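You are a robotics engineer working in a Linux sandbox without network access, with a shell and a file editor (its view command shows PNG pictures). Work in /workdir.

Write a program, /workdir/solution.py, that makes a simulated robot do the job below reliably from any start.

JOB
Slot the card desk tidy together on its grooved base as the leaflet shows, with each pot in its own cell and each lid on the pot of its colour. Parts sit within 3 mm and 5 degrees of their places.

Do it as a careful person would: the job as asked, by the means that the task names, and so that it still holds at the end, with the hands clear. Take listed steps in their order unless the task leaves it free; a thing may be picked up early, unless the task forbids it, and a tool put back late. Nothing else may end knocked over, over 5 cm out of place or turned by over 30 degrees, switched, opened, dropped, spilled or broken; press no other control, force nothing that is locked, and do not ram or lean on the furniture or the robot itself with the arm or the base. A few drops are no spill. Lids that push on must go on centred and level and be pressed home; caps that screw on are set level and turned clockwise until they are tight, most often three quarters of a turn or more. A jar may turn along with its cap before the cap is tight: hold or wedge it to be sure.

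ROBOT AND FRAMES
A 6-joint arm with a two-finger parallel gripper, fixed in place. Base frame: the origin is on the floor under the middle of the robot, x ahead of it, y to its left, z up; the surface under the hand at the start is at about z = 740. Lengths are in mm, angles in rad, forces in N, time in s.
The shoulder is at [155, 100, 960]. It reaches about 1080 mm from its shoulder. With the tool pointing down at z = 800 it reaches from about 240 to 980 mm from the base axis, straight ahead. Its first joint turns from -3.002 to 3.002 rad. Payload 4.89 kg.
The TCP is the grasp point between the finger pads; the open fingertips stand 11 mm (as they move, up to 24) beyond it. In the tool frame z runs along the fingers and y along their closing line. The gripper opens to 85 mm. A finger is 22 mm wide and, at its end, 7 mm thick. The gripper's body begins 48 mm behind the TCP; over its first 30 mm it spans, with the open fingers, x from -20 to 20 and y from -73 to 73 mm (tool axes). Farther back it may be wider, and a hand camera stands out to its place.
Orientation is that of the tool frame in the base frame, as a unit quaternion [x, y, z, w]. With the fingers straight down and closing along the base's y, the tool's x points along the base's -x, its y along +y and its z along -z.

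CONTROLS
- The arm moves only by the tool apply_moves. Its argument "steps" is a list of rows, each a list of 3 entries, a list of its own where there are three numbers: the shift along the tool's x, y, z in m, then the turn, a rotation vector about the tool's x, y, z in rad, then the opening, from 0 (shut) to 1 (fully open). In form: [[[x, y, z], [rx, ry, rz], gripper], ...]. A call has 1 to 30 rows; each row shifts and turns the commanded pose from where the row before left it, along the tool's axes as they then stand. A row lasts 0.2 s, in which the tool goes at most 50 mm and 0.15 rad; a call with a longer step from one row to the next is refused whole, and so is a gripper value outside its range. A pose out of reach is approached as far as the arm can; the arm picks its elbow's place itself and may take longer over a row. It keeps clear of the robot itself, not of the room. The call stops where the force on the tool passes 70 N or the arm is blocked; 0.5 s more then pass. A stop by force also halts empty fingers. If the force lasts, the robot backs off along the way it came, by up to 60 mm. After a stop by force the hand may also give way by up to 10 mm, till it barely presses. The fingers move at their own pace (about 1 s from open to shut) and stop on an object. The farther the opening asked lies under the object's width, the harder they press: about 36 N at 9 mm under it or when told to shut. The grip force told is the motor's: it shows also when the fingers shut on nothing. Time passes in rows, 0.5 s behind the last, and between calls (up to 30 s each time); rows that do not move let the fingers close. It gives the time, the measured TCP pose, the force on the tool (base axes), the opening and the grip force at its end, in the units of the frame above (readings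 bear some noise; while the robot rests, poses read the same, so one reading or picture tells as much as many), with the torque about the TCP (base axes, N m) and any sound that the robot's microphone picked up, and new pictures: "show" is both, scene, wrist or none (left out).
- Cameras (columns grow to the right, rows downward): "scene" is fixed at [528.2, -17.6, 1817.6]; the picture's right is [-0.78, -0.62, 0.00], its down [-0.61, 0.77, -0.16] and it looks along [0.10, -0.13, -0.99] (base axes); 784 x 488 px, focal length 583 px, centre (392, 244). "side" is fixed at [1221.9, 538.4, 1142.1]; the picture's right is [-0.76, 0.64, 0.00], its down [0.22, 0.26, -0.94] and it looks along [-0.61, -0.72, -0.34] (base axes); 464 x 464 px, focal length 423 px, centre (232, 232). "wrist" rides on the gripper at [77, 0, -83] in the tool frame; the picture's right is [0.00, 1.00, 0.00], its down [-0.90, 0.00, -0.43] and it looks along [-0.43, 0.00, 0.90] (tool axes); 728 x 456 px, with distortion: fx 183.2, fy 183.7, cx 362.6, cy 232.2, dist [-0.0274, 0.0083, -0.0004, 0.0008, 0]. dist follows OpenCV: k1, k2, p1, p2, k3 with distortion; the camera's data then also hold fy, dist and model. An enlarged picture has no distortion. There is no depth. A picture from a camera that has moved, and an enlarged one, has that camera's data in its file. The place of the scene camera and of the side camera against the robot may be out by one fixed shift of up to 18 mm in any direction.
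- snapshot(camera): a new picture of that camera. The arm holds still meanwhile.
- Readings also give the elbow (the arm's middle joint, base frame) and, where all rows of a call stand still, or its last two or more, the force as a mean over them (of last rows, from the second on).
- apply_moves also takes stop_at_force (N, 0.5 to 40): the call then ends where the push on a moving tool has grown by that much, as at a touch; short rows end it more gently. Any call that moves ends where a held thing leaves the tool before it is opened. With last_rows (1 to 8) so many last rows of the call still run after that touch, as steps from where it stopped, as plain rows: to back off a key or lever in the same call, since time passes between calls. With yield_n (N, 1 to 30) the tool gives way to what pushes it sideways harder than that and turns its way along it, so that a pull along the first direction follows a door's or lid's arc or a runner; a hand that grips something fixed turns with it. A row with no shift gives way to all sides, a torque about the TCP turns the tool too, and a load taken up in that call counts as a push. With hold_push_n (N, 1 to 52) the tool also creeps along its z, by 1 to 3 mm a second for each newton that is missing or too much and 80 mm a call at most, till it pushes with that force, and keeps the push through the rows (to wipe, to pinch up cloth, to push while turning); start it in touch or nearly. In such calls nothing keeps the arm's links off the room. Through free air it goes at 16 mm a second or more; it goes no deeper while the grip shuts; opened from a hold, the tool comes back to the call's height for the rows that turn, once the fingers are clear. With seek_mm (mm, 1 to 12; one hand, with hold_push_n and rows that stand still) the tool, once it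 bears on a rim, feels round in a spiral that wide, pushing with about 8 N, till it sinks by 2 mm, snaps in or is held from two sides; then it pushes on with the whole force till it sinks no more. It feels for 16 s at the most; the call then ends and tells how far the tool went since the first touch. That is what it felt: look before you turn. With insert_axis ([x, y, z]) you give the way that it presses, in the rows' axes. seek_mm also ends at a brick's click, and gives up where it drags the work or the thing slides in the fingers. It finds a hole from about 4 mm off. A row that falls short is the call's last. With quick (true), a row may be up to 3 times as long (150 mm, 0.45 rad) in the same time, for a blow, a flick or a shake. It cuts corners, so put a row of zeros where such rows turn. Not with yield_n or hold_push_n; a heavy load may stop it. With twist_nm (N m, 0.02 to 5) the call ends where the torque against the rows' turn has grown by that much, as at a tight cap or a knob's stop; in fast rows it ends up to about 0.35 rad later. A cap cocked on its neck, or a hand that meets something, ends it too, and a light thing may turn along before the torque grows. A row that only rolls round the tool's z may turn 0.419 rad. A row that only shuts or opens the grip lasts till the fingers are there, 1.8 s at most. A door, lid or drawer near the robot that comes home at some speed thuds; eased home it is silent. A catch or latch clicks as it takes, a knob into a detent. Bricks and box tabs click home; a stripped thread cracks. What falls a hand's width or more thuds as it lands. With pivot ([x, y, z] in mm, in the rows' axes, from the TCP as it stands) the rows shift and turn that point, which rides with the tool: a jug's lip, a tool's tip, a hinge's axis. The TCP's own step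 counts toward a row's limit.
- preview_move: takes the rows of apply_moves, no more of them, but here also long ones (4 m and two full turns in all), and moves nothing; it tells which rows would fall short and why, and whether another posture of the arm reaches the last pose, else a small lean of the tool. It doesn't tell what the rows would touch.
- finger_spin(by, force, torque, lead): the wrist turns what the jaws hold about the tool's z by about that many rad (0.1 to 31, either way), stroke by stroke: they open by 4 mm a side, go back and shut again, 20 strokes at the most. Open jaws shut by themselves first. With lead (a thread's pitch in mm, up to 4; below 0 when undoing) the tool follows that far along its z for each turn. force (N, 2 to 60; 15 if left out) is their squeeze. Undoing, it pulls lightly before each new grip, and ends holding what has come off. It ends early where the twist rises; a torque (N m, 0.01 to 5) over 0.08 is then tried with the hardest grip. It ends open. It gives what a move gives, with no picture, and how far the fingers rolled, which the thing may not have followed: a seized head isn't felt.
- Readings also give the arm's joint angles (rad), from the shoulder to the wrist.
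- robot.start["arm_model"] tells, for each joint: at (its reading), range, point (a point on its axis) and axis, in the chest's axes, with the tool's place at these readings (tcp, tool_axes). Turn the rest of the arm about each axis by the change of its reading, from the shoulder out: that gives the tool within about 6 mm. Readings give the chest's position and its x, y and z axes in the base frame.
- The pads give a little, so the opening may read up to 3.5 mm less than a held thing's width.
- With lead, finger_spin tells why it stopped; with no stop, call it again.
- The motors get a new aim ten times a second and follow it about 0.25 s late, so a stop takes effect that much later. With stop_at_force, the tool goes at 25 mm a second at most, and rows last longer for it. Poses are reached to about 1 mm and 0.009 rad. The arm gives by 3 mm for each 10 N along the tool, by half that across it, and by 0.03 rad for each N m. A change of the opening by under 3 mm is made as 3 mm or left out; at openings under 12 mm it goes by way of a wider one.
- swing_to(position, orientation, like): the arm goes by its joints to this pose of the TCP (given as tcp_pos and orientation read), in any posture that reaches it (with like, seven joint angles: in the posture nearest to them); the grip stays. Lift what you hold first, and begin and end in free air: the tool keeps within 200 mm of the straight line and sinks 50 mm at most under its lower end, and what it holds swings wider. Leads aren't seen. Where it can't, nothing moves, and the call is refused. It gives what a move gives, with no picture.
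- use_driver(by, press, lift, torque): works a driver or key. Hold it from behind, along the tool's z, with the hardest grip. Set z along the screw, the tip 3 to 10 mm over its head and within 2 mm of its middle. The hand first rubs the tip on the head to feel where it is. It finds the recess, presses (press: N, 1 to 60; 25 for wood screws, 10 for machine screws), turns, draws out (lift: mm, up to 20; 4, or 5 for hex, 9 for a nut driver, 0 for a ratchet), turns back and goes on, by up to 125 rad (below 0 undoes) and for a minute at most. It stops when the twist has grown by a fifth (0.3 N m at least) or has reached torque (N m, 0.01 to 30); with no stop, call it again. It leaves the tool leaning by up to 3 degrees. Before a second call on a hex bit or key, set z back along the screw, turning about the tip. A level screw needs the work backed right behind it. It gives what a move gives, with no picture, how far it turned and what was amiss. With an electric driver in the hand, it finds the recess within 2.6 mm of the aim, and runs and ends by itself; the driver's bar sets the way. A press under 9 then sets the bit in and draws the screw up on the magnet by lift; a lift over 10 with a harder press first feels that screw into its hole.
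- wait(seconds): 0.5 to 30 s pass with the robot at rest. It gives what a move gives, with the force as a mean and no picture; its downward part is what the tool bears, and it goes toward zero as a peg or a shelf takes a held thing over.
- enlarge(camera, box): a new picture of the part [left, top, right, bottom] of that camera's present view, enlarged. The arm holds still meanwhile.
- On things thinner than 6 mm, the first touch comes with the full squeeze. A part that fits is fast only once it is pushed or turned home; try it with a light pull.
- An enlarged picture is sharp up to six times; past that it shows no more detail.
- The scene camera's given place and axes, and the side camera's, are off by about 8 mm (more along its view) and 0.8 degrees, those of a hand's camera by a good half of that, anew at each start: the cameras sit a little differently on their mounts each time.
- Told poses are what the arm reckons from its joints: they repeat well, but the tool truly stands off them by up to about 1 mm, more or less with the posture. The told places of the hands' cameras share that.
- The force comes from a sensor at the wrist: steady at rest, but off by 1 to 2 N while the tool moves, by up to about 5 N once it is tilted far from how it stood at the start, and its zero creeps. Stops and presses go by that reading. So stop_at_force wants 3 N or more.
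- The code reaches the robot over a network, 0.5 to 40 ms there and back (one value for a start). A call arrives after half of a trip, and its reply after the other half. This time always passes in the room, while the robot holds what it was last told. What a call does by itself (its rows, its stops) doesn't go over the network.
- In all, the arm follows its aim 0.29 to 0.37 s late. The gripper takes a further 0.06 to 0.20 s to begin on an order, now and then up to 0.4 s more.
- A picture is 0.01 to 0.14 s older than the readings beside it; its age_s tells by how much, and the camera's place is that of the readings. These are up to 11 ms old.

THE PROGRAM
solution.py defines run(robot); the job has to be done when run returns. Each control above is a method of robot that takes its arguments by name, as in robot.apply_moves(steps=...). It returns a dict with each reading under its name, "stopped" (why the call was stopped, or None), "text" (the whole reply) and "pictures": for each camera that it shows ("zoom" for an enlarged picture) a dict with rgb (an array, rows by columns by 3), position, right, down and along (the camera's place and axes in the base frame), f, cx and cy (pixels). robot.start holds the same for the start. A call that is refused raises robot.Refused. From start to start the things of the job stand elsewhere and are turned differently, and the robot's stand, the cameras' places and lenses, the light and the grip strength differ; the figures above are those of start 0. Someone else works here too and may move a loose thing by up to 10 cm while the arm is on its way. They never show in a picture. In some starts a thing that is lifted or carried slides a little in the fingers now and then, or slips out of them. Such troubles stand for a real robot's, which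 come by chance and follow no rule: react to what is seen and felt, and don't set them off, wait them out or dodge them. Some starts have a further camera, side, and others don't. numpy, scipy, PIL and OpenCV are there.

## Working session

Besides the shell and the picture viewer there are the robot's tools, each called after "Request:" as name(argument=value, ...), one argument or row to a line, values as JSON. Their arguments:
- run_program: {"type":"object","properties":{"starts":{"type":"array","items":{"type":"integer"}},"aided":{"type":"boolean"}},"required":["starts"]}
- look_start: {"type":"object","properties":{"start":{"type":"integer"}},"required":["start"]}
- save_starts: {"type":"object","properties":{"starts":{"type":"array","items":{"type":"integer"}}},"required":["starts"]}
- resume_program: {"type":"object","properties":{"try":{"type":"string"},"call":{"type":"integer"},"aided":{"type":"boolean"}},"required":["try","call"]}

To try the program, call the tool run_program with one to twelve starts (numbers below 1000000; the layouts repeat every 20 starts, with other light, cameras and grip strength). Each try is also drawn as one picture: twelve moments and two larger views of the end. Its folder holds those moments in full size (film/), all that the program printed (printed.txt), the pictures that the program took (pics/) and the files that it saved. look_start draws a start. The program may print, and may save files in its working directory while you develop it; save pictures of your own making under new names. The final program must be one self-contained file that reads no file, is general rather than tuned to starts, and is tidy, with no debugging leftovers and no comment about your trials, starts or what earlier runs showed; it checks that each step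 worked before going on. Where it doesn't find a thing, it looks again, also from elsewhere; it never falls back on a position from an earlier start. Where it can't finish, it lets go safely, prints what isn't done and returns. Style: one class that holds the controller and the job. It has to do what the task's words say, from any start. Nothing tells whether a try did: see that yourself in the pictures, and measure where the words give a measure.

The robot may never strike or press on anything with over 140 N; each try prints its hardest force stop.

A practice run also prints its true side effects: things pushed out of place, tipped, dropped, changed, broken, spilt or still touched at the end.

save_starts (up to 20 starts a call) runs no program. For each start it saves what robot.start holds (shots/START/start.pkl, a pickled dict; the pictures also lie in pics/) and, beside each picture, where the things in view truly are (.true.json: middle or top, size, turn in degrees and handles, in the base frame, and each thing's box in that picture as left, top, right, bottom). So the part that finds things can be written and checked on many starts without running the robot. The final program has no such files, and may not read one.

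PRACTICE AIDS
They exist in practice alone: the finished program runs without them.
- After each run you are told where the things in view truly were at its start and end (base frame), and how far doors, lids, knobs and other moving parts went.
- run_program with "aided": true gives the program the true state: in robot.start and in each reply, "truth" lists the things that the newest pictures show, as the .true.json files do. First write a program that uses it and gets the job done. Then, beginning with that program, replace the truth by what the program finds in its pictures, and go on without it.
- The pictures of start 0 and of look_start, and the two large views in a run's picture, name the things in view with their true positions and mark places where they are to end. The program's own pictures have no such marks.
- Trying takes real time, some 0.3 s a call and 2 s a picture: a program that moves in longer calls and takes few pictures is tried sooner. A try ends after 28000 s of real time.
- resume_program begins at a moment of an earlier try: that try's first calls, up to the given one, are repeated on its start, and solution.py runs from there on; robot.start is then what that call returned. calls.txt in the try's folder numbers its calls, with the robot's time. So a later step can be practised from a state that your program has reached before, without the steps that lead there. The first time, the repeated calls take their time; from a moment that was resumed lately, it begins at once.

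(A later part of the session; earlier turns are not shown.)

```bash
cd /workdir; ls; ls dev dev/src runs; wc -l dev/src/*
```

```text
dev
pics
runs
shots
solution.py
start0
dev:
coarse.py
coarse0.pkl
coarse20.pkl
lib0.py
mont.py
probe.py
src
t_cal.py
t_coarse.py
t_coarse2.py
t_col.py
t_leaf.py
t_rack.py
t_scene.py
util.py
vision.py

dev/src:
a_geometry.py
b_shapes.py
c_pictures.py
d_arm.py

runs:
002_start1
003_start1
004_start1
005_start1
006_start1
007_start1
008_start1
  153 dev/src/a_geometry.py
  160 dev/src/b_shapes.py
  288 dev/src/c_pictures.py
   94 dev/src/d_arm.py
  695 total
```

```bash
cd /workdir; cat dev/src/a_geometry.py dev/src/b_shapes.py
```

```text
"""Slots the card desk tidy together on its grooved base, in the order of its leaflet.

Lengths are in mm and angles in rad. A pose is a 4x4 matrix; a box is (pose of its middle, half sizes).
"""
from itertools import permutations, product
from types import SimpleNamespace as Record

import cv2
import numpy as np
from scipy.spatial.transform import Rotation

TABLE_Z, BOARD_Z, BASE_Z = 740.0, 749.0, 758.0
CARD = 3.0
PITCH = 50.0
GROOVE_LENGTH, GROOVE_WIDTH, GROOVE_DEPTH = 178.0, 4.0, 10.0
RACK_PITCH, RAIL_HEIGHT = 34.0, 12.0
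POT = 45.0
PLUG = 6.0
FULL_GAP = 85.0
UP = np.array([0.0, 0.0, 1.0])

# Hue from, hue to (degrees), least and most saturation.
COLOURS = {"red": (-20, 8.5, 0.42, 1), "orange": (9, 29, 0.52, 1), "yellow": (35, 60, 0.47, 1),
           "green": (85, 160, 0.25, 1), "teal": (163, 199, 0.33, 1), "blue": (216, 245, 0.33, 1),
           "grey": (0, 360, 0, 0.19)}
BASE_TINT = np.array([1.0, 0.787, 0.6])


# ---------------------------------------------------------------- geometry

def pose(position=(0, 0, 0), turn=(0, 0, 0)):
    """A pose from a position and a rotation vector or matrix."""
    T = np.eye(4)
    turn = np.asarray(turn, float)
    T[:3, :3] = turn if turn.ndim == 2 else cv2.Rodrigues(turn)[0]
    T[:3, 3] = position
    return T


def flat(x, y, z, yaw=0.0):
    return pose((x, y, z), (0, 0, yaw))


def downward(position=(0, 0, 0), yaw=0.0, pitch=0.0):
    """The tool pointing down, its x along yaw, then pitched about its closing line."""
    return flat(*position, yaw) @ pose(turn=(np.pi, 0, 0)) @ pose(turn=(0, pitch, 0))


def inverse(T):
    return pose(-T[:3, :3].T @ T[:3, 3], T[:3, :3].T)


def apply(T, points):
    return np.asarray(points, float) @ T[:3, :3].T + T[:3, 3]


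def twist(T):
    """Position and rotation vector of a pose, as six numbers."""
    return np.concatenate([T[:3, 3], Rotation.from_matrix(T[:3, :3]).as_rotvec()])


def nudged(T, step):
    return T @ pose(step[:3], step[3:])


def shifted(T, offset):
    return pose(offset) @ T


def raised(T, height):
    return shifted(T, UP * height)


def backed(T, distance):
    return T @ pose((0, 0, -distance))


def heading(T):
    return np.arctan2(T[..., 1, 0], T[..., 0, 0])


def wrap(angle):
    return (angle + np.pi) % (2 * np.pi) - np.pi


def length(v):
    return np.linalg.norm(v, axis=-1)


def unit(v):
    return v / np.maximum(length(v), 1e-9)[..., None]


def apart(A, B):
    """The distance and the angle between two poses."""
    change = twist(inverse(A) @ B)
    return length(change[:3]), length(change[3:])


def box(x, y, z):
    """A box from its three spans; a single number stands for a span to both sides."""
    spans = np.sort([(-span, span) if np.isscalar(span) else span for span in (x, y, z)]).astype(float)
    return pose(spans.mean(1)), (spans[:, 1] - spans[:, 0]) / 2


def placed(T, boxes):
    return [(T @ middle, half) for middle, half in boxes]


def corners(boxes):
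    signs = np.array(list(product((-1, 1), repeat=3)))
    return np.concatenate([apply(middle, signs * half) for middle, half in boxes])


def hidden(eyes, points, boxes, shrink=0.25):
    """Which points a box hides from the eye, or from their eyes."""
    out = np.zeros(len(points), bool)
    for middle, half in boxes:
        back = inverse(middle)
        start = apply(back, points)
        way = apply(back, eyes) - start
        way[np.abs(way) < 1e-9] = 1e-9
        low, high = (shrink - half - start) / way, (half - shrink - start) / way
        enter, leave = np.minimum(low, high).max(1), np.maximum(low, high).min(1)
        out |= (enter < leave) & (leave > 0) & (enter < 1)
    return out


def distances(points, boxes):
    """How far each point lies from each box."""
    middles, halves = (np.array(column) for column in zip(*boxes))
    local = np.einsum("mji,...mj->...mi", middles[:, :3, :3], points[..., None, :] - middles[:, :3, 3])
    return length(np.maximum(np.abs(local) - halves, 0))


def clearance(frames, boxes, others, enough=25.0):
    """For each of the frames, the least room between the boxes that ride with it and the others."""
    room = np.full(len(frames), enough)
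    if not (len(frames) and boxes and others):
        return room
    mine = (frames[:, None] @ np.array([middle for middle, _ in boxes])).reshape(-1, 4, 4)
    sizes = np.tile([half for _, half in boxes], (len(frames), 1))
    i, j = np.nonzero(distances(mine[:, :3, 3], others) - length(sizes)[:, None] < enough)
    theirs, halves = (np.array(column)[j] for column in zip(*others))
    edges = mine[i, :3, :3].transpose(0, 2, 1) @ theirs[:, :3, :3]
    offset = np.einsum("pji,pj->pi", theirs[:, :3, :3], mine[i, :3, 3] - theirs[:, :3, 3])
    crossed = np.cross(np.eye(3)[:, None], edges[:, None]).reshape(-1, 9, 3)
    axes = np.concatenate([np.broadcast_to(np.eye(3), edges.shape), edges, crossed], axis=1)
    gaps = (np.abs(axes @ offset[..., None]) - np.abs(axes) @ halves[..., None]
            - np.abs(axes @ edges.transpose(0, 2, 1)) @ sizes[i, :, None])[..., 0]
    gaps = np.where(length(axes) > 1e-3, gaps / np.maximum(length(axes), 1e-3), -np.inf)
    np.minimum.at(room, i // len(boxes), gaps.max(1))
    return room
from a_geometry import *


# ---------------------------------------------------------------- shapes of the things

def edge_model(edges, boxes, spacing):
    """Points along edges given as (start, end, face normal, face normal, bright side), and solid boxes."""
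    rows = []
    for start, end, first, second, bright in edges:
        start, end = np.array(start, float), np.array(end, float)
        margin = min(1 / length(end - start), 1 / 3)
        for t in np.linspace(margin, 1 - margin, max(2, int(length(end - start) / spacing))):
            rows.append([start + t * (end - start), unit(end - start), first, second, bright])
    points, along, first, second, bright = np.array(rows, float).transpose(1, 0, 2)
    return Record(points=points, along=along, first=first, second=second, bright=bright, boxes=boxes)


def joined(pieces):
    """One edge model from pieces given as (pose, edge model)."""
    ways = {name: np.concatenate([getattr(model, name) @ T[:3, :3].T for T, model in pieces])
            for name in ("along", "first", "second", "bright")}
    return Record(points=np.concatenate([apply(T, model.points) for T, model in pieces]),
                  boxes=[b for T, model in pieces for b in placed(T, model.boxes)], **ways)


def loop(points, face, lit=0):
    """The edges of a level polygon, anticlockwise; lit is 1 where its inside is the brighter side."""
    points = np.array(points, float)
    outs = np.cross(unit(np.roll(points, -1, 0) - points), UP)
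    return [(start, end, face, out, -lit * out) for start, end, out in zip(points, np.roll(points, -1, 0), outs)]


def ring(half_x, half_y, z, face=UP, lit=0, y=0.0):
    return loop([(-half_x, y - half_y, z), (half_x, y - half_y, z),
                 (half_x, y + half_y, z), (-half_x, y + half_y, z)], face, lit)


def base_edges():
    """The label and the grooves. The origin is the middle of the base's top; the label lies towards -y."""
    grooves = [ring(GROOVE_LENGTH / 2, GROOVE_WIDTH / 2, 0, lit=-1, y=y) for y in (-PITCH, 0, PITCH)]
    return ring(30, 4, 0, lit=1, y=-65), sum(grooves, [])


def grip(tool, width, gap, cost, squeeze=None):
    """A way to hold a part: the tool in the part's frame, and the gaps to come with and to ask for."""
    return Record(pose=tool, width=width, gap=gap, cost=cost, squeeze=squeeze or 0.0)


def shape(kind, model, hull, sides, grips, entry, coloured=None):
    """What is known of a kind of part. Its origin is the middle of its underside.

    sides is the order of its symmetry, and entry how deep it goes into its place.
    """
    rng = np.random.default_rng(0)
    solids = coloured or model.boxes
    body = [apply(middle, rng.uniform(-1, 1, (int(np.prod(half) / 25) + 1, 3)) * np.maximum(half - 1.2, 0))
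            for middle, half in solids]
    bounds = box(*np.column_stack([corners(model.boxes).min(0), corners(model.boxes).max(0)]))
    turns = [flat(0, 0, 0, 2 * np.pi * k / sides) for k in range(sides)]
    return Record(kind=kind, model=model, hull=corners(hull), body=np.concatenate(body), bounds=bounds,
                  half=bounds[1], turns=turns, entry=entry,
                  grips=[Record(**{**vars(g), "pose": turn @ g.pose}) for turn in turns for g in grips])


def wall_model(half, height, slots, slots_up):
    """A slotted wall that runs along x; the mouths of its slots are chamfered."""
    gap, depth, wide, high = 1.9, 21.0, 2.3, 4.5
    ends = [-half] + [slot + side * gap for slot in slots for side in (-1, 1)] + [half]
    spine, root, waist, mouth = np.abs(height * slots_up - np.array([height, depth, high, 0]))
    outline, boxes = [(-half, spine)], [box(half, CARD / 2, (spine, root))]
    for left, right in zip(ends[::2], ends[1::2]):
        outline += [(left, root)] * (left != -half)
        outline += [(left, waist), (left + wide, mouth), (right - wide, mouth), (right, waist)]
        outline += [(right, root)] * (right != half)
        boxes.append(box((left, right), CARD / 2, (spine, waist)))
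        boxes.append(box((left + wide, right - wide), CARD / 2, (root, mouth)))
    points = np.insert(np.array(outline + [(half, spine)]), 1, 0.0, axis=1)
    across = np.array([0.0, 1.0, 0.0])
    normals = np.cross(unit(np.roll(points, -1, 0) - points), across) * (1 if slots_up else -1)
    edges = []
    for i, (point, following) in enumerate(zip(points, np.roll(points, -1, 0))):
        edges.append((point - across * CARD / 2, point + across * CARD / 2, normals[i - 1], normals[i], 0 * UP))
        for face in (across, -across):
            edges.append((point + face * CARD / 2, following + face * CARD / 2, face, normals[i], 0 * UP))
    return edge_model(edges, boxes, 3.0)


def wall_shape(kind, half, height, slots, slots_up, holds, entry):
    """A wall is pinched from above between two slots, best with the camera towards its nearer end."""
    grips = []
    for (x, dear), yaw, lean, shallow in product(holds, (0, np.pi), range(-4, 5), (0, 9)):
        pitch = np.radians(10 * lean)
        pads = RAIL_HEIGHT + 19 + 5 * abs(np.sin(pitch)) + shallow
        cost = dear + (yaw > 0 and x > 0) * 2.5 + abs(lean) * 0.6 + shallow / 9
        grips.append(grip(backed(downward((x, 0, pads), yaw, pitch), 10), CARD, 15.0, cost))
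    return shape(kind, wall_model(half, height, slots, slots_up), [box(half, CARD / 2, (0, height))], 2, grips, entry)


def pot_shape(height):
    """An open square pot, pinched by one of its sides."""
    outer, inner = POT / 2, POT / 2 - CARD
    edges = ring(outer, outer, height) + ring(inner, inner, height, lit=-1) + ring(outer, outer, 0, -UP)
    boxes = [box(outer, outer, (0, CARD))]
    for side in (-1, 1):
        boxes.append(box((side * inner, side * outer), outer, (0, height)))
        boxes.append(box(outer, (side * inner, side * outer), (0, height)))
        edges += [((side * outer, other * outer, 0), (side * outer, other * outer, height),
                   (side, 0, 0), (0, other, 0), 0 * UP) for other in (-1, 1)]
    depth = min(height - 45.5, 24.0)
    grips = [grip(backed(downward((0, outer - CARD / 2, height - depth), yaw), 24), CARD, 14.0, 0.0)
             for yaw in (0, np.pi)]
    return shape("pot", edge_model(edges, boxes, 2.5), [box(outer, outer, (0, height))], 4, grips, 42.0)


def lid_shape():
    """A plate with a plug under it, held by its round knob."""
    outer, plug, top, knob, height = POT / 2, 18.75, PLUG + 2.5, 7.25, 26.0
    angles = np.linspace(0, 2 * np.pi, 12, endpoint=False)
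    edges = ring(outer, outer, top) + ring(outer, outer, PLUG, -UP) + ring(plug, plug, 0.3, -UP)
    edges += loop(np.column_stack([knob * np.cos(angles), knob * np.sin(angles), 0 * angles + height - 0.8]), UP)
    card = [box(outer, outer, (PLUG, top)), box(plug, plug, (0, PLUG))]
    model = edge_model(edges, card + [box(knob - 1, knob - 1, (top, height - 1))], 2.5)
    grips = [grip(backed(downward((0, 0, top + 3), yaw), 24), 2 * knob, 28.0, cost)
             for yaw, cost in ((0, 0.0), (np.pi / 4, 1.0))]
    return shape("lid", model, card, 4, grips, PLUG, coloured=card[:1])


BASE = edge_model(sum(base_edges(), []), [box(100, 73, (TABLE_Z - BASE_Z, 0))], 3.0)
BASE_PATTERN = edge_model(base_edges()[0] * 3 + base_edges()[1], [], 20.0)

# The rack's origin is the middle of its board's top. The short walls stand in the four lanes towards -y.
LANES = [(lane - 3) * RACK_PITCH for lane in range(7)]
RACK_BOXES = [box(99, 119.5, (TABLE_Z - BOARD_Z, 0))]
RACK_BOXES += [box(58, (y + side * 2, y + side * 7), (0, RAIL_HEIGHT)) for y in LANES for side in (-1, 1)]
RACK_PATTERN = edge_model(ring(99, 119, 0, lit=1) + [e for y in LANES[:4] for e in ring(63, 2, 42, lit=1, y=y)],
                          [], 20.0)

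# The leaflet's origin is the middle of its lower edge; it leans back towards +y.
SHEET = pose(turn=(np.radians(60), 0, 0))
LEAFLET_BOXES = placed(SHEET, [box(210, (0, 297), 2)]) + [box(210, (60, 200), (0, 100))]

LONG_WALL = wall_shape("long wall", 88.0, 52.0, (-75, -25, 25, 75), True, ((50, 0), (0, 3)), GROOVE_DEPTH)
SHORT_WALL = wall_shape("short wall", 63.0, 42.0, (-50, 0, 50), False, ((25, 0),), 42.0)
LOW_POT, LID = pot_shape(58.0), lid_shape()
RACKED = [SHORT_WALL] * 4 + [LONG_WALL] * 3


def leaflet_steps():
    """The places to fill, in the leaflet's order: (name, shape, colour, pose on the base)."""
    back, front = PITCH / 2, -PITCH / 2
    steps = [(f"{name} long wall", LONG_WALL, "grey", flat(0, y, -GROOVE_DEPTH))
             for name, y in (("back", PITCH), ("middle", 0), ("front", -PITCH))]
    steps += [(f"short wall {k + 1}", SHORT_WALL, "grey", flat((k - 1.5) * PITCH, 0, 0, np.pi / 2)) for k in range(4)]
    pots = {"blue": (LOW_POT, PITCH, back), "orange": (pot_shape(78.0), 0, back),
            "teal": (pot_shape(92.0), -PITCH, back), "green": (LOW_POT, PITCH, front),
            "yellow": (LOW_POT, 0, front), "red": (LOW_POT, -PITCH, front)}
    steps += [(f"{colour} pot", form, colour, flat(x, y, 0)) for colour, (form, x, y) in pots.items()]
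    steps += [(f"{colour} lid", LID, colour, flat(*pots[colour][1:], 2 * LOW_POT.half[2] - PLUG))
              for colour in ("green", "yellow", "red", "blue")]
    return steps
```

```bash
cd /workdir; cat dev/src/c_pictures.py dev/src/d_arm.py
```

```text
from b_shapes import *


# ---------------------------------------------------------------- pictures

def make_view(picture, mount=np.eye(4), gains=1.0, screens=()):
    """A picture without distortion. mount corrects its camera's pose; screens are boxes in front of it."""
    axes = np.column_stack([picture["right"], picture["down"], picture["along"]])
    told = pose(picture["position"], Rotation.from_matrix(axes).as_matrix())
    image = cv2.GaussianBlur(picture["rgb"].astype(np.float32), (0, 0), 0.8)
    return Record(image=image, told=told, pose=told @ mount, gains=gains, f=picture["f"],
                  centre=np.array([picture["cx"], picture["cy"]]) - 0.5, screens=list(screens))


def project(view, points):
    local = apply(inverse(view.pose), points)
    return view.f * local[..., :2] / np.maximum(local[..., 2:], 1.0) + view.centre


def cast(view, pixels, z):
    """Where the rays through pixels come down to the height z."""
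    rays = np.insert((pixels - view.centre) / view.f, 2, 1.0, axis=-1) @ view.pose[:3, :3].T
    return view.pose[:3, 3] + rays * ((z - view.pose[2, 3]) / np.minimum(rays[..., 2], -0.05))[..., None]


def shown(view, points, others=()):
    """Indices of the points that lie in the picture with nothing in front of them."""
    pixels = project(view, points)
    chosen = np.flatnonzero(((pixels > 3) & (pixels < np.array(view.image.shape[1::-1]) - 4)).all(-1))
    return chosen[~hidden(view.pose[:3, 3], points[chosen], view.screens + list(others))]


def sample(image, pixels):
    grid = pixels.reshape(len(pixels), -1, 2).astype(np.float32)
    values = cv2.remap(image, grid, None, cv2.INTER_LINEAR, borderMode=cv2.BORDER_REPLICATE)
    return values.reshape(pixels.shape[:-1] + image.shape[2:])


def white_balance(view, base):
    """Channel gains that give the base's wood its own colour."""
    spots = apply(base, list(product(range(-80, 81, 4), (-35, -15, 15, 35), [0])))
    gains = BASE_TINT / np.median(sample(view.image, project(view, spots[shown(view, spots)])), axis=0)
    return gains / gains.mean()


def hsv(view):
    return cv2.split(cv2.cvtColor(np.float32(view.image * view.gains), cv2.COLOR_RGB2HSV))


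def colour_mask(view, colour):
    low, high, least, most = COLOURS[colour]
    hue, saturation, value = hsv(view)
    return np.uint8(((hue - low) % 360 <= high - low) & (saturation >= least) & (saturation <= most) & (value > 12))


def coverage(view, form, colour, T, others=()):
    """The share of a part's visible body that has its colour in the picture; None if it is hidden."""
    body = apply(T, form.body)
    knob = placed(T, form.model.boxes[-1:]) if form is LID else []
    body = body[shown(view, body, list(others) + knob)]
    return sample(colour_mask(view, colour), project(view, body)).mean() if len(body) >= 8 else None


# ---------------------------------------------------------------- coarse searches

def top_view(view, image, frame, half, step):
    """The image as seen from straight above the plane z = 0 of frame, about its origin."""
    T = inverse(view.pose) @ frame
    lens = np.array([[view.f, 0, view.centre[0]], [0, view.f, view.centre[1]], [0, 0, 1]])
    cells = np.array([[step, 0, -half * step], [0, step, -half * step], [0, 0, 1]])
    return cv2.warpPerspective(image, lens @ T[:3, [0, 1, 3]] @ cells, (2 * half + 1,) * 2,
                               flags=cv2.INTER_LINEAR | cv2.WARP_INVERSE_MAP, borderValue=np.nan)


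def scan(view, pattern, middle, radius, yaws, step=2.0):
    """The level pose within radius of middle at which most of the pattern's edges show, and their share."""
    blur = max(0.1, 0.5 * step * view.f / length(view.pose[:3, 3] - middle))
    shade = cv2.GaussianBlur(np.log(view.image.mean(2) + 12), (0, 0), blur)
    cells, ways = np.round(pattern.points[:, :2] / step).astype(int), np.abs(pattern.bright).argmax(1)
    rim, size = np.abs(cells).max() + 2, int(radius / step)
    best = Record(support=-1.0)
    for yaw in yaws:
        total = np.zeros((2 * size + 1,) * 2, np.int16)
        for z in np.unique(pattern.points[:, 2]):
            plan = top_view(view, shade, flat(*middle[:2], middle[2] + z, yaw), size + rim, step)
            for way, smear in enumerate(((1, 5), (5, 1))):
                slope = np.nan_to_num(cv2.Sobel(plan, -1, 1 - way, way, ksize=1))
                slope = np.clip(cv2.blur(slope, smear) * 160, -32, 32).astype(np.int16)
                for i in np.flatnonzero((pattern.points[:, 2] == z) & (ways == way)):
                    u, v = cells[i] + rim
                    window = slope[v:v + 2 * size + 1, u:u + 2 * size + 1]
                    (np.add if pattern.bright[i, way] > 0 else np.subtract)(total, window, out=total)
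        _, score, _, (u, v) = cv2.minMaxLoc(total)
        if score / 32 / len(cells) > best.support:
            best = Record(pose=flat(*middle, yaw) @ flat((u - size) * step, (v - size) * step, 0),
                          support=score / 32 / len(cells))
    return best


def find_rack(view, near):
    """The rack, found by its board and its white walls and turned so that all its walls are grey."""
    found = scan(view, RACK_PATTERN, np.array([*near[:2], BOARD_Z]), 450, np.radians(np.arange(0, 360, 2)))
    walls = np.concatenate([form.body + (0, y, 0) for form, y in zip(RACKED, LANES)])
    options = [found.pose @ flat(0, k * RACK_PITCH, 0, yaw) for k in range(-3, 4) for yaw in (0, np.pi)]
    saturation = hsv(view)[1]
    found.pose = min(options, key=lambda T: sample(saturation, project(view, apply(T, walls))).mean())
    return found


def find_leaflet(view, near):
    """The pose at which the leaning sheet covers print, has a white margin and ends against the table."""
    hue, saturation, value = hsv(view)
    white = (saturation < 0.16) & (value > 0.6 * np.percentile(value[saturation < 0.16], 95))
    wood = (saturation > 0.2) & (np.abs(hue - 28) < 18)
    paper = np.pad(cv2.GaussianBlur(np.float32(white) - wood, (0, 0), 1.2), 1)
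    dense = cv2.blur(np.float32(white), (21, 21))
    ink = np.pad(np.clip(np.minimum(dense, 1 - dense) * 6, 0, 1), 1)
    across, up = np.linspace(-1, 1, 9), np.linspace(0, 1, 6)
    rim = np.array([*product(across, (0, 1)), *product((-1, 1), up[1:-1])])
    panels = [(x, y, 0) for x in (-150, -50, 50, 150) for y in (70, 190)]

    def read(image, places, points):
        x, y, z = apply(SHEET, points).T
        cos, sin = np.cos(places[:, 2:]), np.sin(places[:, 2:])
        world = [places[:, :1] + cos * x - sin * y, places[:, 1:2] + sin * x + cos * y, TABLE_Z + z + 0 * cos]
        return sample(image, project(view, np.stack(world, axis=-1)) + 1)

    def merits(places, inset):
        inner, outer = (read(paper, places, np.insert(rim * (210 - d, 297 - 2 * d) + (0, d), 2, 0, axis=1))
                        for d in (inset, -inset))
        return (np.minimum(inner - outer, 2 * inner).mean(1) + read(ink, places, panels).mean(1)) / 3

    place, score = np.array([*near[:2], 0.0]), 0.0
    for steps, stride, inset in (((18, 18, 20), (25, 25, 0.155), 18), ((7, 7, 5), (6, 6, 0.035), 8),
                                 ((5, 5, 4), (2.5, 2.5, 0.012), 5)):
        places = place + np.array(list(product(*(range(-n, n + 1) for n in steps)))) * stride
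        merit = np.concatenate([merits(chunk, inset) for chunk in np.array_split(places, 4)])
        place, score = places[merit.argmax()], merit.max()
    return Record(pose=flat(*place[:2], TABLE_Z, place[2]), support=score)


def blobs(view, mask, least, most):
    """The outlines of the mask's patches that are between least and most mm2 large on the table."""
    mask = cv2.morphologyEx(mask, cv2.MORPH_OPEN, np.ones((3, 3), np.uint8))
    outlines = [c[:, 0].astype(float) for c in cv2.findContours(mask, cv2.RETR_EXTERNAL, cv2.CHAIN_APPROX_NONE)[0]]
    depths = [apply(inverse(view.pose), cast(view, c.mean(0), BASE_Z + 10))[2] for c in outlines]
    return [c for c, depth in zip(outlines, depths)
            if least < cv2.contourArea(np.float32(c)) * (depth / view.f) ** 2 < most]


def attitudes(form):
    """Rotations in which a pot or a lid may rest, and how unusual each is."""
    leans = [(0, 1, 0.0), (15, 8, 0.15), (90, 4, 0.3), (180, 1, 0.4)]
    leans += [(27, 8, 0.2), (130, 4, 0.4)] if form is LID else [(75, 4, 0.5), (105, 4, 0.5)]
    found = [(flat(0, 0, 0, np.radians(yaw + 360 * k / ways)) @ pose(turn=(np.radians(lean), 0, 0))
              @ flat(0, 0, 0, -2 * np.pi * k / ways), unusual)
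             for lean, ways, unusual in leans for k in range(ways) for yaw in range(0, 90, 9)]
    return np.array([T for T, _ in found]), np.array([unusual for _, unusual in found])


def match_outline(view, form, outline, levels=(744.0,)):
    """Poses of a pot or lid whose silhouette is like the outline, the best first, and their misfits in mm."""
    angles = np.linspace(0, 2 * np.pi, 24, endpoint=False)
    ways = np.array([np.cos(angles), np.sin(angles)])
    wanted = (outline @ ways).max(0) + 0.5
    turns, unusual = attitudes(form)
    poses, unusual = np.tile(turns, (len(levels), 1, 1)), np.tile(unusual, len(levels))
    floor = np.repeat(levels, len(turns))
    spokes = (form.hull - form.hull.mean(0)) @ poses[:, :3, :3].transpose(0, 2, 1)
    height = floor - (corners(form.model.boxes) - form.hull.mean(0)).dot(poses[:, 2, :3].T).min(0)
    pixels = np.tile(outline.mean(0), (len(poses), 1))
    for _ in range(4):
        middles = cast(view, pixels, height)
        scale = apply(inverse(view.pose), middles)[:, 2:] / view.f
        misfit = np.clip((wanted - (project(view, middles[:, None] + spokes) @ ways).max(1)) * scale, -6, 6)
        pixels += 2 * (misfit / scale) @ ways.T / len(angles)
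    poses[:, :3, 3] = middles - poses[:, :3, :3] @ form.hull.mean(0)
    cost = np.abs(misfit).mean(1) + unusual + (floor - min(levels)) / 100
    return poses[np.argsort(cost)], np.sort(cost)


# ---------------------------------------------------------------- fitting edge models

def visible_edges(view, model, T, others=(), most=700):
    """Indices of the model's edge points that the view shows."""
    sight = unit(apply(inverse(T), view.pose[:3, 3]) - model.points)
    facing = np.maximum((sight * model.first).sum(1), (sight * model.second).sum(1)) > 0.01
    chosen = np.flatnonzero(facing & (np.abs((sight * model.along).sum(1)) < 0.97))
    chosen = chosen[shown(view, apply(T, model.points[chosen]), placed(T, model.boxes) + list(others))]
    return chosen[::len(chosen) // most + 1]


def edge_profiles(view, model, T, chosen, reach):
    """Edge points in the picture, their normals, and how sharply the colour changes within reach along them."""
    points = model.points[chosen]
    pixels = project(view, apply(T, points))
    along = unit(project(view, apply(T, points + model.along[chosen])) - pixels)
    normal = along[:, ::-1] * (1, -1)
    bright = ((project(view, apply(T, points + model.bright[chosen])) - pixels) * normal).sum(1).round(6)
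    grid = (pixels[:, None, None] + np.arange(-reach - 1, reach + 2)[:, None, None] * normal[:, None, None]
            + np.array([-2, 0, 2])[:, None] * along[:, None, None])
    colours = sample(view.image, grid).mean(2)
    change = (colours[:, 2:] - colours[:, :-2]) / 2
    strength = length(change) / np.sqrt(colours[:, 1:-1].mean(-1) + 25) * (change.sum(-1) * bright[:, None] >= 0)
    return Record(view=view, points=points, pixels=pixels, normal=normal, strength=strength)


def match_edges(view, model, T, chosen, reach):
    """For each edge point the best edge in the picture within reach pixels."""
    seen = edge_profiles(view, model, T, chosen, reach + 1)
    before, here, after = seen.strength[:, :-2], seen.strength[:, 1:-1], seen.strength[:, 2:]
    steps = np.arange(-reach, reach + 1)
    merit = np.sqrt(np.minimum(here, 2.0)) * np.exp(-(steps / reach) ** 2)
    merit *= (here >= before) & (here > after) & (here > 0.25)
    rows, best = np.arange(len(chosen)), merit.argmax(1)
    before, here, after = before[rows, best], here[rows, best], after[rows, best]
    offset = steps[best] + 0.5 * (after - before) / np.maximum(2 * here - before - after, 1e-6)
    found = merit[rows, best] > 0
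    return Record(view=view, points=seen.points[found], normal=seen.normal[found],
                  pixels=(seen.pixels + offset[:, None] * seen.normal)[found])


def misses(matches, T):
    """Distances in pixels between matched edges and the model's at pose T."""
    return np.concatenate([((project(m.view, apply(T, m.points)) - m.pixels) * m.normal).sum(1) for m in matches])


def slopes(residuals, x):
    r = residuals(x)
    return r, np.column_stack([(residuals(x + 1e-3 * e) - r) / 1e-3 for e in np.eye(len(x))])


def solve(residuals, x, scales):
    """Robust least squares from x on, for parameters that are expected to be zero within one."""
    for scale in scales:
        r, J = slopes(residuals, x)
        weight = 0.5 / (1 + (r / scale) ** 2) ** 2
        x = x - np.linalg.solve(J.T @ (J * weight[:, None]) + np.eye(len(x)), J.T @ (r * weight) + x)
    return x


def climb(sights, model, guess, sigma, x):
    """Searches widely round x (in units of sigma) for where the model's edges gather most contrast."""
    def pose_at(z):
        return nudged(guess, z * sigma)

    reach, rng = 64, np.random.default_rng(0)
    seen = [edge_profiles(view, model, pose_at(x), chosen, reach) for view, chosen in sights]
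    J = slopes(lambda z: misses(seen, pose_at(z)), x)[1].astype(np.float32)
    strength = np.concatenate([s.strength for s in seen])
    peak = (strength >= np.roll(strength, 1, 1)) & (strength > np.roll(strength, -1, 1))
    reward = np.float32(np.sqrt(np.clip(strength - 0.15, 0, 1.5)) * peak)
    reward[:, [0, -1]] = 0
    power, ways = np.linalg.eigh(J.T @ J / len(J))
    pace = np.sqrt(np.maximum(power, 1e-9))
    best, width = np.zeros((1, 6)), max(min(pace.max(), 24.0), 2.0)
    while width > 0.6:
        spread = np.minimum(width / pace, 1.0 if len(best) == 1 else 0.6)
        tries = np.concatenate([best, best[rng.integers(len(best), size=1500)]
                                + (rng.normal(size=(1500, 6)) * spread) @ ways.T])
        blur = max(width / 2.5, 0.9)
        soft = cv2.GaussianBlur(reward, (2 * int(3 * blur) + 1, 1), blur) * blur * 2.5
        cells = np.clip(np.float32(tries) @ J.T + reach + 0.5, 0, 2 * reach).astype(np.int32)
        merit = soft[np.arange(len(J)), cells].mean(1) - 0.004 * ((tries + x) ** 2).sum(1)
        best, width = tries[np.argsort(-merit)[:25]], width / 1.7
    return x + best[0]


def fit(views, model, guess, sigma, others=(), climbs=1):
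    """The pose, within about sigma of guess, at which the model's edges lie on the pictures'.

    support is the share of its visible edges that the pictures bear out.
    """
    sigma, x = np.asarray(sigma, float), np.zeros(6)
    for stage in range(climbs + 1):
        T = nudged(guess, x * sigma)
        sights = [(view, visible_edges(view, model, T, others)) for view in views]
        sights = [(view, chosen) for view, chosen in sights if len(chosen)]
        asked = sum(len(chosen) for _, chosen in sights)
        if asked < 8:
            return Record(pose=guess, support=0.0, asked=asked, matches=[])
        if stage < climbs:
            x = climb(sights, model, guess, sigma, x)
    for reach in (3, 2):
        matches = [match_edges(view, model, nudged(guess, x * sigma), chosen, reach) for view, chosen in sights]
        x = solve(lambda z: misses(matches, nudged(guess, z * sigma)), x, (reach, reach / 2))
    T = nudged(guess, x * sigma)
    return Record(pose=T, support=(np.abs(misses(matches, T)) < 1.3).sum() / asked, asked=asked, matches=matches)
from c_pictures import *


# ---------------------------------------------------------------- hand and arm

CAMERA = pose((77, 0, -83), np.array([[0, 1, 0], [-0.9023, 0, -0.431], [-0.431, 0, 0.9023]]).T)
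HOUSING = [box(20, 38, (-49, -78)), box(30, 50, (-78, -103)), box(38, 38, (-103, -200)),
           box((-55, -30), 17, (-85, -121))]
CAMERA_BOXES = [box((62, 98), 14, (-84, -118)), box((38, 70), 10, (-102, -136))]


def fingertip(gap):
    """How far the fingertips stand beyond the TCP."""
    return np.interp(gap, (0, 21, 58, FULL_GAP), (24, 23.5, 19, 11))


def finger_boxes(gap):
    tip, face, elbow = fingertip(gap), gap / 2, np.interp(gap, (0, 21, FULL_GAP), (62, 66, 75))
    boxes = []
    for side in (-1, 1):
        boxes += [box(11, (side * face, side * (face + 7)), (tip, tip - 38)),
                  box(7.5, (side * face, side * (face + 13.5)), (tip - 6, tip - 42)),
                  box(17.5, (side * face, side * min(face + 32, elbow)), (tip - 39, tip - 52)),
                  box(17.5, (side * 4, side * min(face + 44, elbow)), (tip - 52, -55)),
                  box(19, (side * 4, side * elbow), (-52, -92))]
    return boxes


def hand_boxes(gap):
    return finger_boxes(gap) + HOUSING + CAMERA_BOXES


def measure_arm(start):
    """The arm's link lengths and joint ranges, from the robot's own model of it."""
    model = start["arm_model"]
    points, axes, tcp = np.array(model["point"]), np.array(model["axis"]), np.array(model["tcp"])
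    foot, shoulder, _, elbow, wrist, knuckle, _ = points
    across, forward = axes[1], -axes[5]
    centre = knuckle + forward * ((tcp - knuckle) @ forward)
    upper, fore = length(np.cross([elbow - shoulder, wrist - elbow], across))
    return Record(foot=foot + start["chest position"], upper=upper, fore=fore, aside=(centre - foot) @ across,
                  link=length(centre - knuckle), hand=length(tcp - centre), offset=(knuckle - wrist) @ across,
                  most_roll=model["range"][6][1] - 0.06)


def wrist_axes(arm, positions, pointing):
    """The wrist's centre, the shoulder's axis and the fifth joint's axis for TCPs and tool z axes."""
    centre = positions - arm.hand * pointing
    x, y = (centre - arm.foot)[:, :2].T
    bearing = np.arctan2(y, x) - np.arcsin(np.minimum(arm.aside / np.hypot(x, y), 1))
    across = np.column_stack([-np.sin(bearing), np.cos(bearing), 0 * bearing])
    return centre, across, unit(np.cross(across, pointing))


def posture(arm, tools):
    """For tool poses: whether the arm reaches them, the last joint's angle, and points along the links."""
    pointing, sideways = tools[:, :3, 2], tools[:, :3, 0]
    centre, across, fifth = wrist_axes(arm, tools[:, :3, 3], pointing)
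    knuckle = centre + arm.link * fifth
    span = knuckle - arm.aside * across - arm.foot
    far = length(span)
    along = (far ** 2 + arm.upper ** 2 - arm.fore ** 2) / (2 * far)
    rise = np.sqrt(np.maximum(arm.upper ** 2 - along ** 2, 0))
    elbow = arm.foot + unit(span) * along[:, None] + np.cross(unit(span), across) * rise[:, None]
    wrist = knuckle - arm.offset * across
    roll = np.arctan2((np.cross(fifth, sideways) * pointing).sum(1), (fifth * sideways).sum(1))
    reached = ((far < arm.upper + arm.fore - 12) & (far > 150) & (np.abs(roll) < arm.most_roll)
               & (np.abs((across * pointing).sum(1)) < 0.9) & (length((centre - arm.foot)[:, :2]) > arm.aside + 70))
    links = [centre, knuckle] + [wrist + t * (elbow - wrist) for t in np.linspace(0, 1, 5)]
    return Record(reached=reached, roll=roll, links=np.stack(links, axis=1))


def swing(arm, start, goal):
    """Poses from start to goal, round the arm's foot and without passing the last joint's stop."""
    rolls = posture(arm, np.array([start, goal])).roll
    ends = np.array([start[:3, 3], goal[:3, 3]]) - arm.foot
    bearings = np.unwrap(np.arctan2(ends[:, 1], ends[:, 0]))
    count = max(apart(start, goal)[0] / 25, apart(start, goal)[1] / 0.1, abs(rolls[1] - rolls[0]) / 0.1)
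    t = np.linspace(0, 1, int(count) + 2)[1:, None]
    blend = np.hstack([1 - t, t])
    radius, bearing, roll = blend @ length(ends[:, :2]), blend @ bearings, (blend @ rolls)[:, None]
    positions = arm.foot + np.column_stack([radius * np.cos(bearing), radius * np.sin(bearing), blend @ ends[:, 2]])
    pointing = unit(blend @ np.array([start[:3, 2], goal[:3, 2]]))
    fifth = wrist_axes(arm, positions, pointing)[2]
    sideways = np.cos(roll) * fifth + np.sin(roll) * np.cross(pointing, fifth)
    return [pose(p, np.column_stack([x, np.cross(z, x), z])) for p, x, z in zip(positions, sideways, pointing)]


def line(start, goal, stride=25.0):
    """Poses along the straight way from start to goal."""
    distance, angle = apart(start, goal)
    count = max(1, int(np.ceil(max(distance / stride, angle / 0.1) - 1e-6)))
    change = twist(inverse(start) @ goal)
    return [nudged(start, change * (k + 1) / count) for k in range(count)]
```

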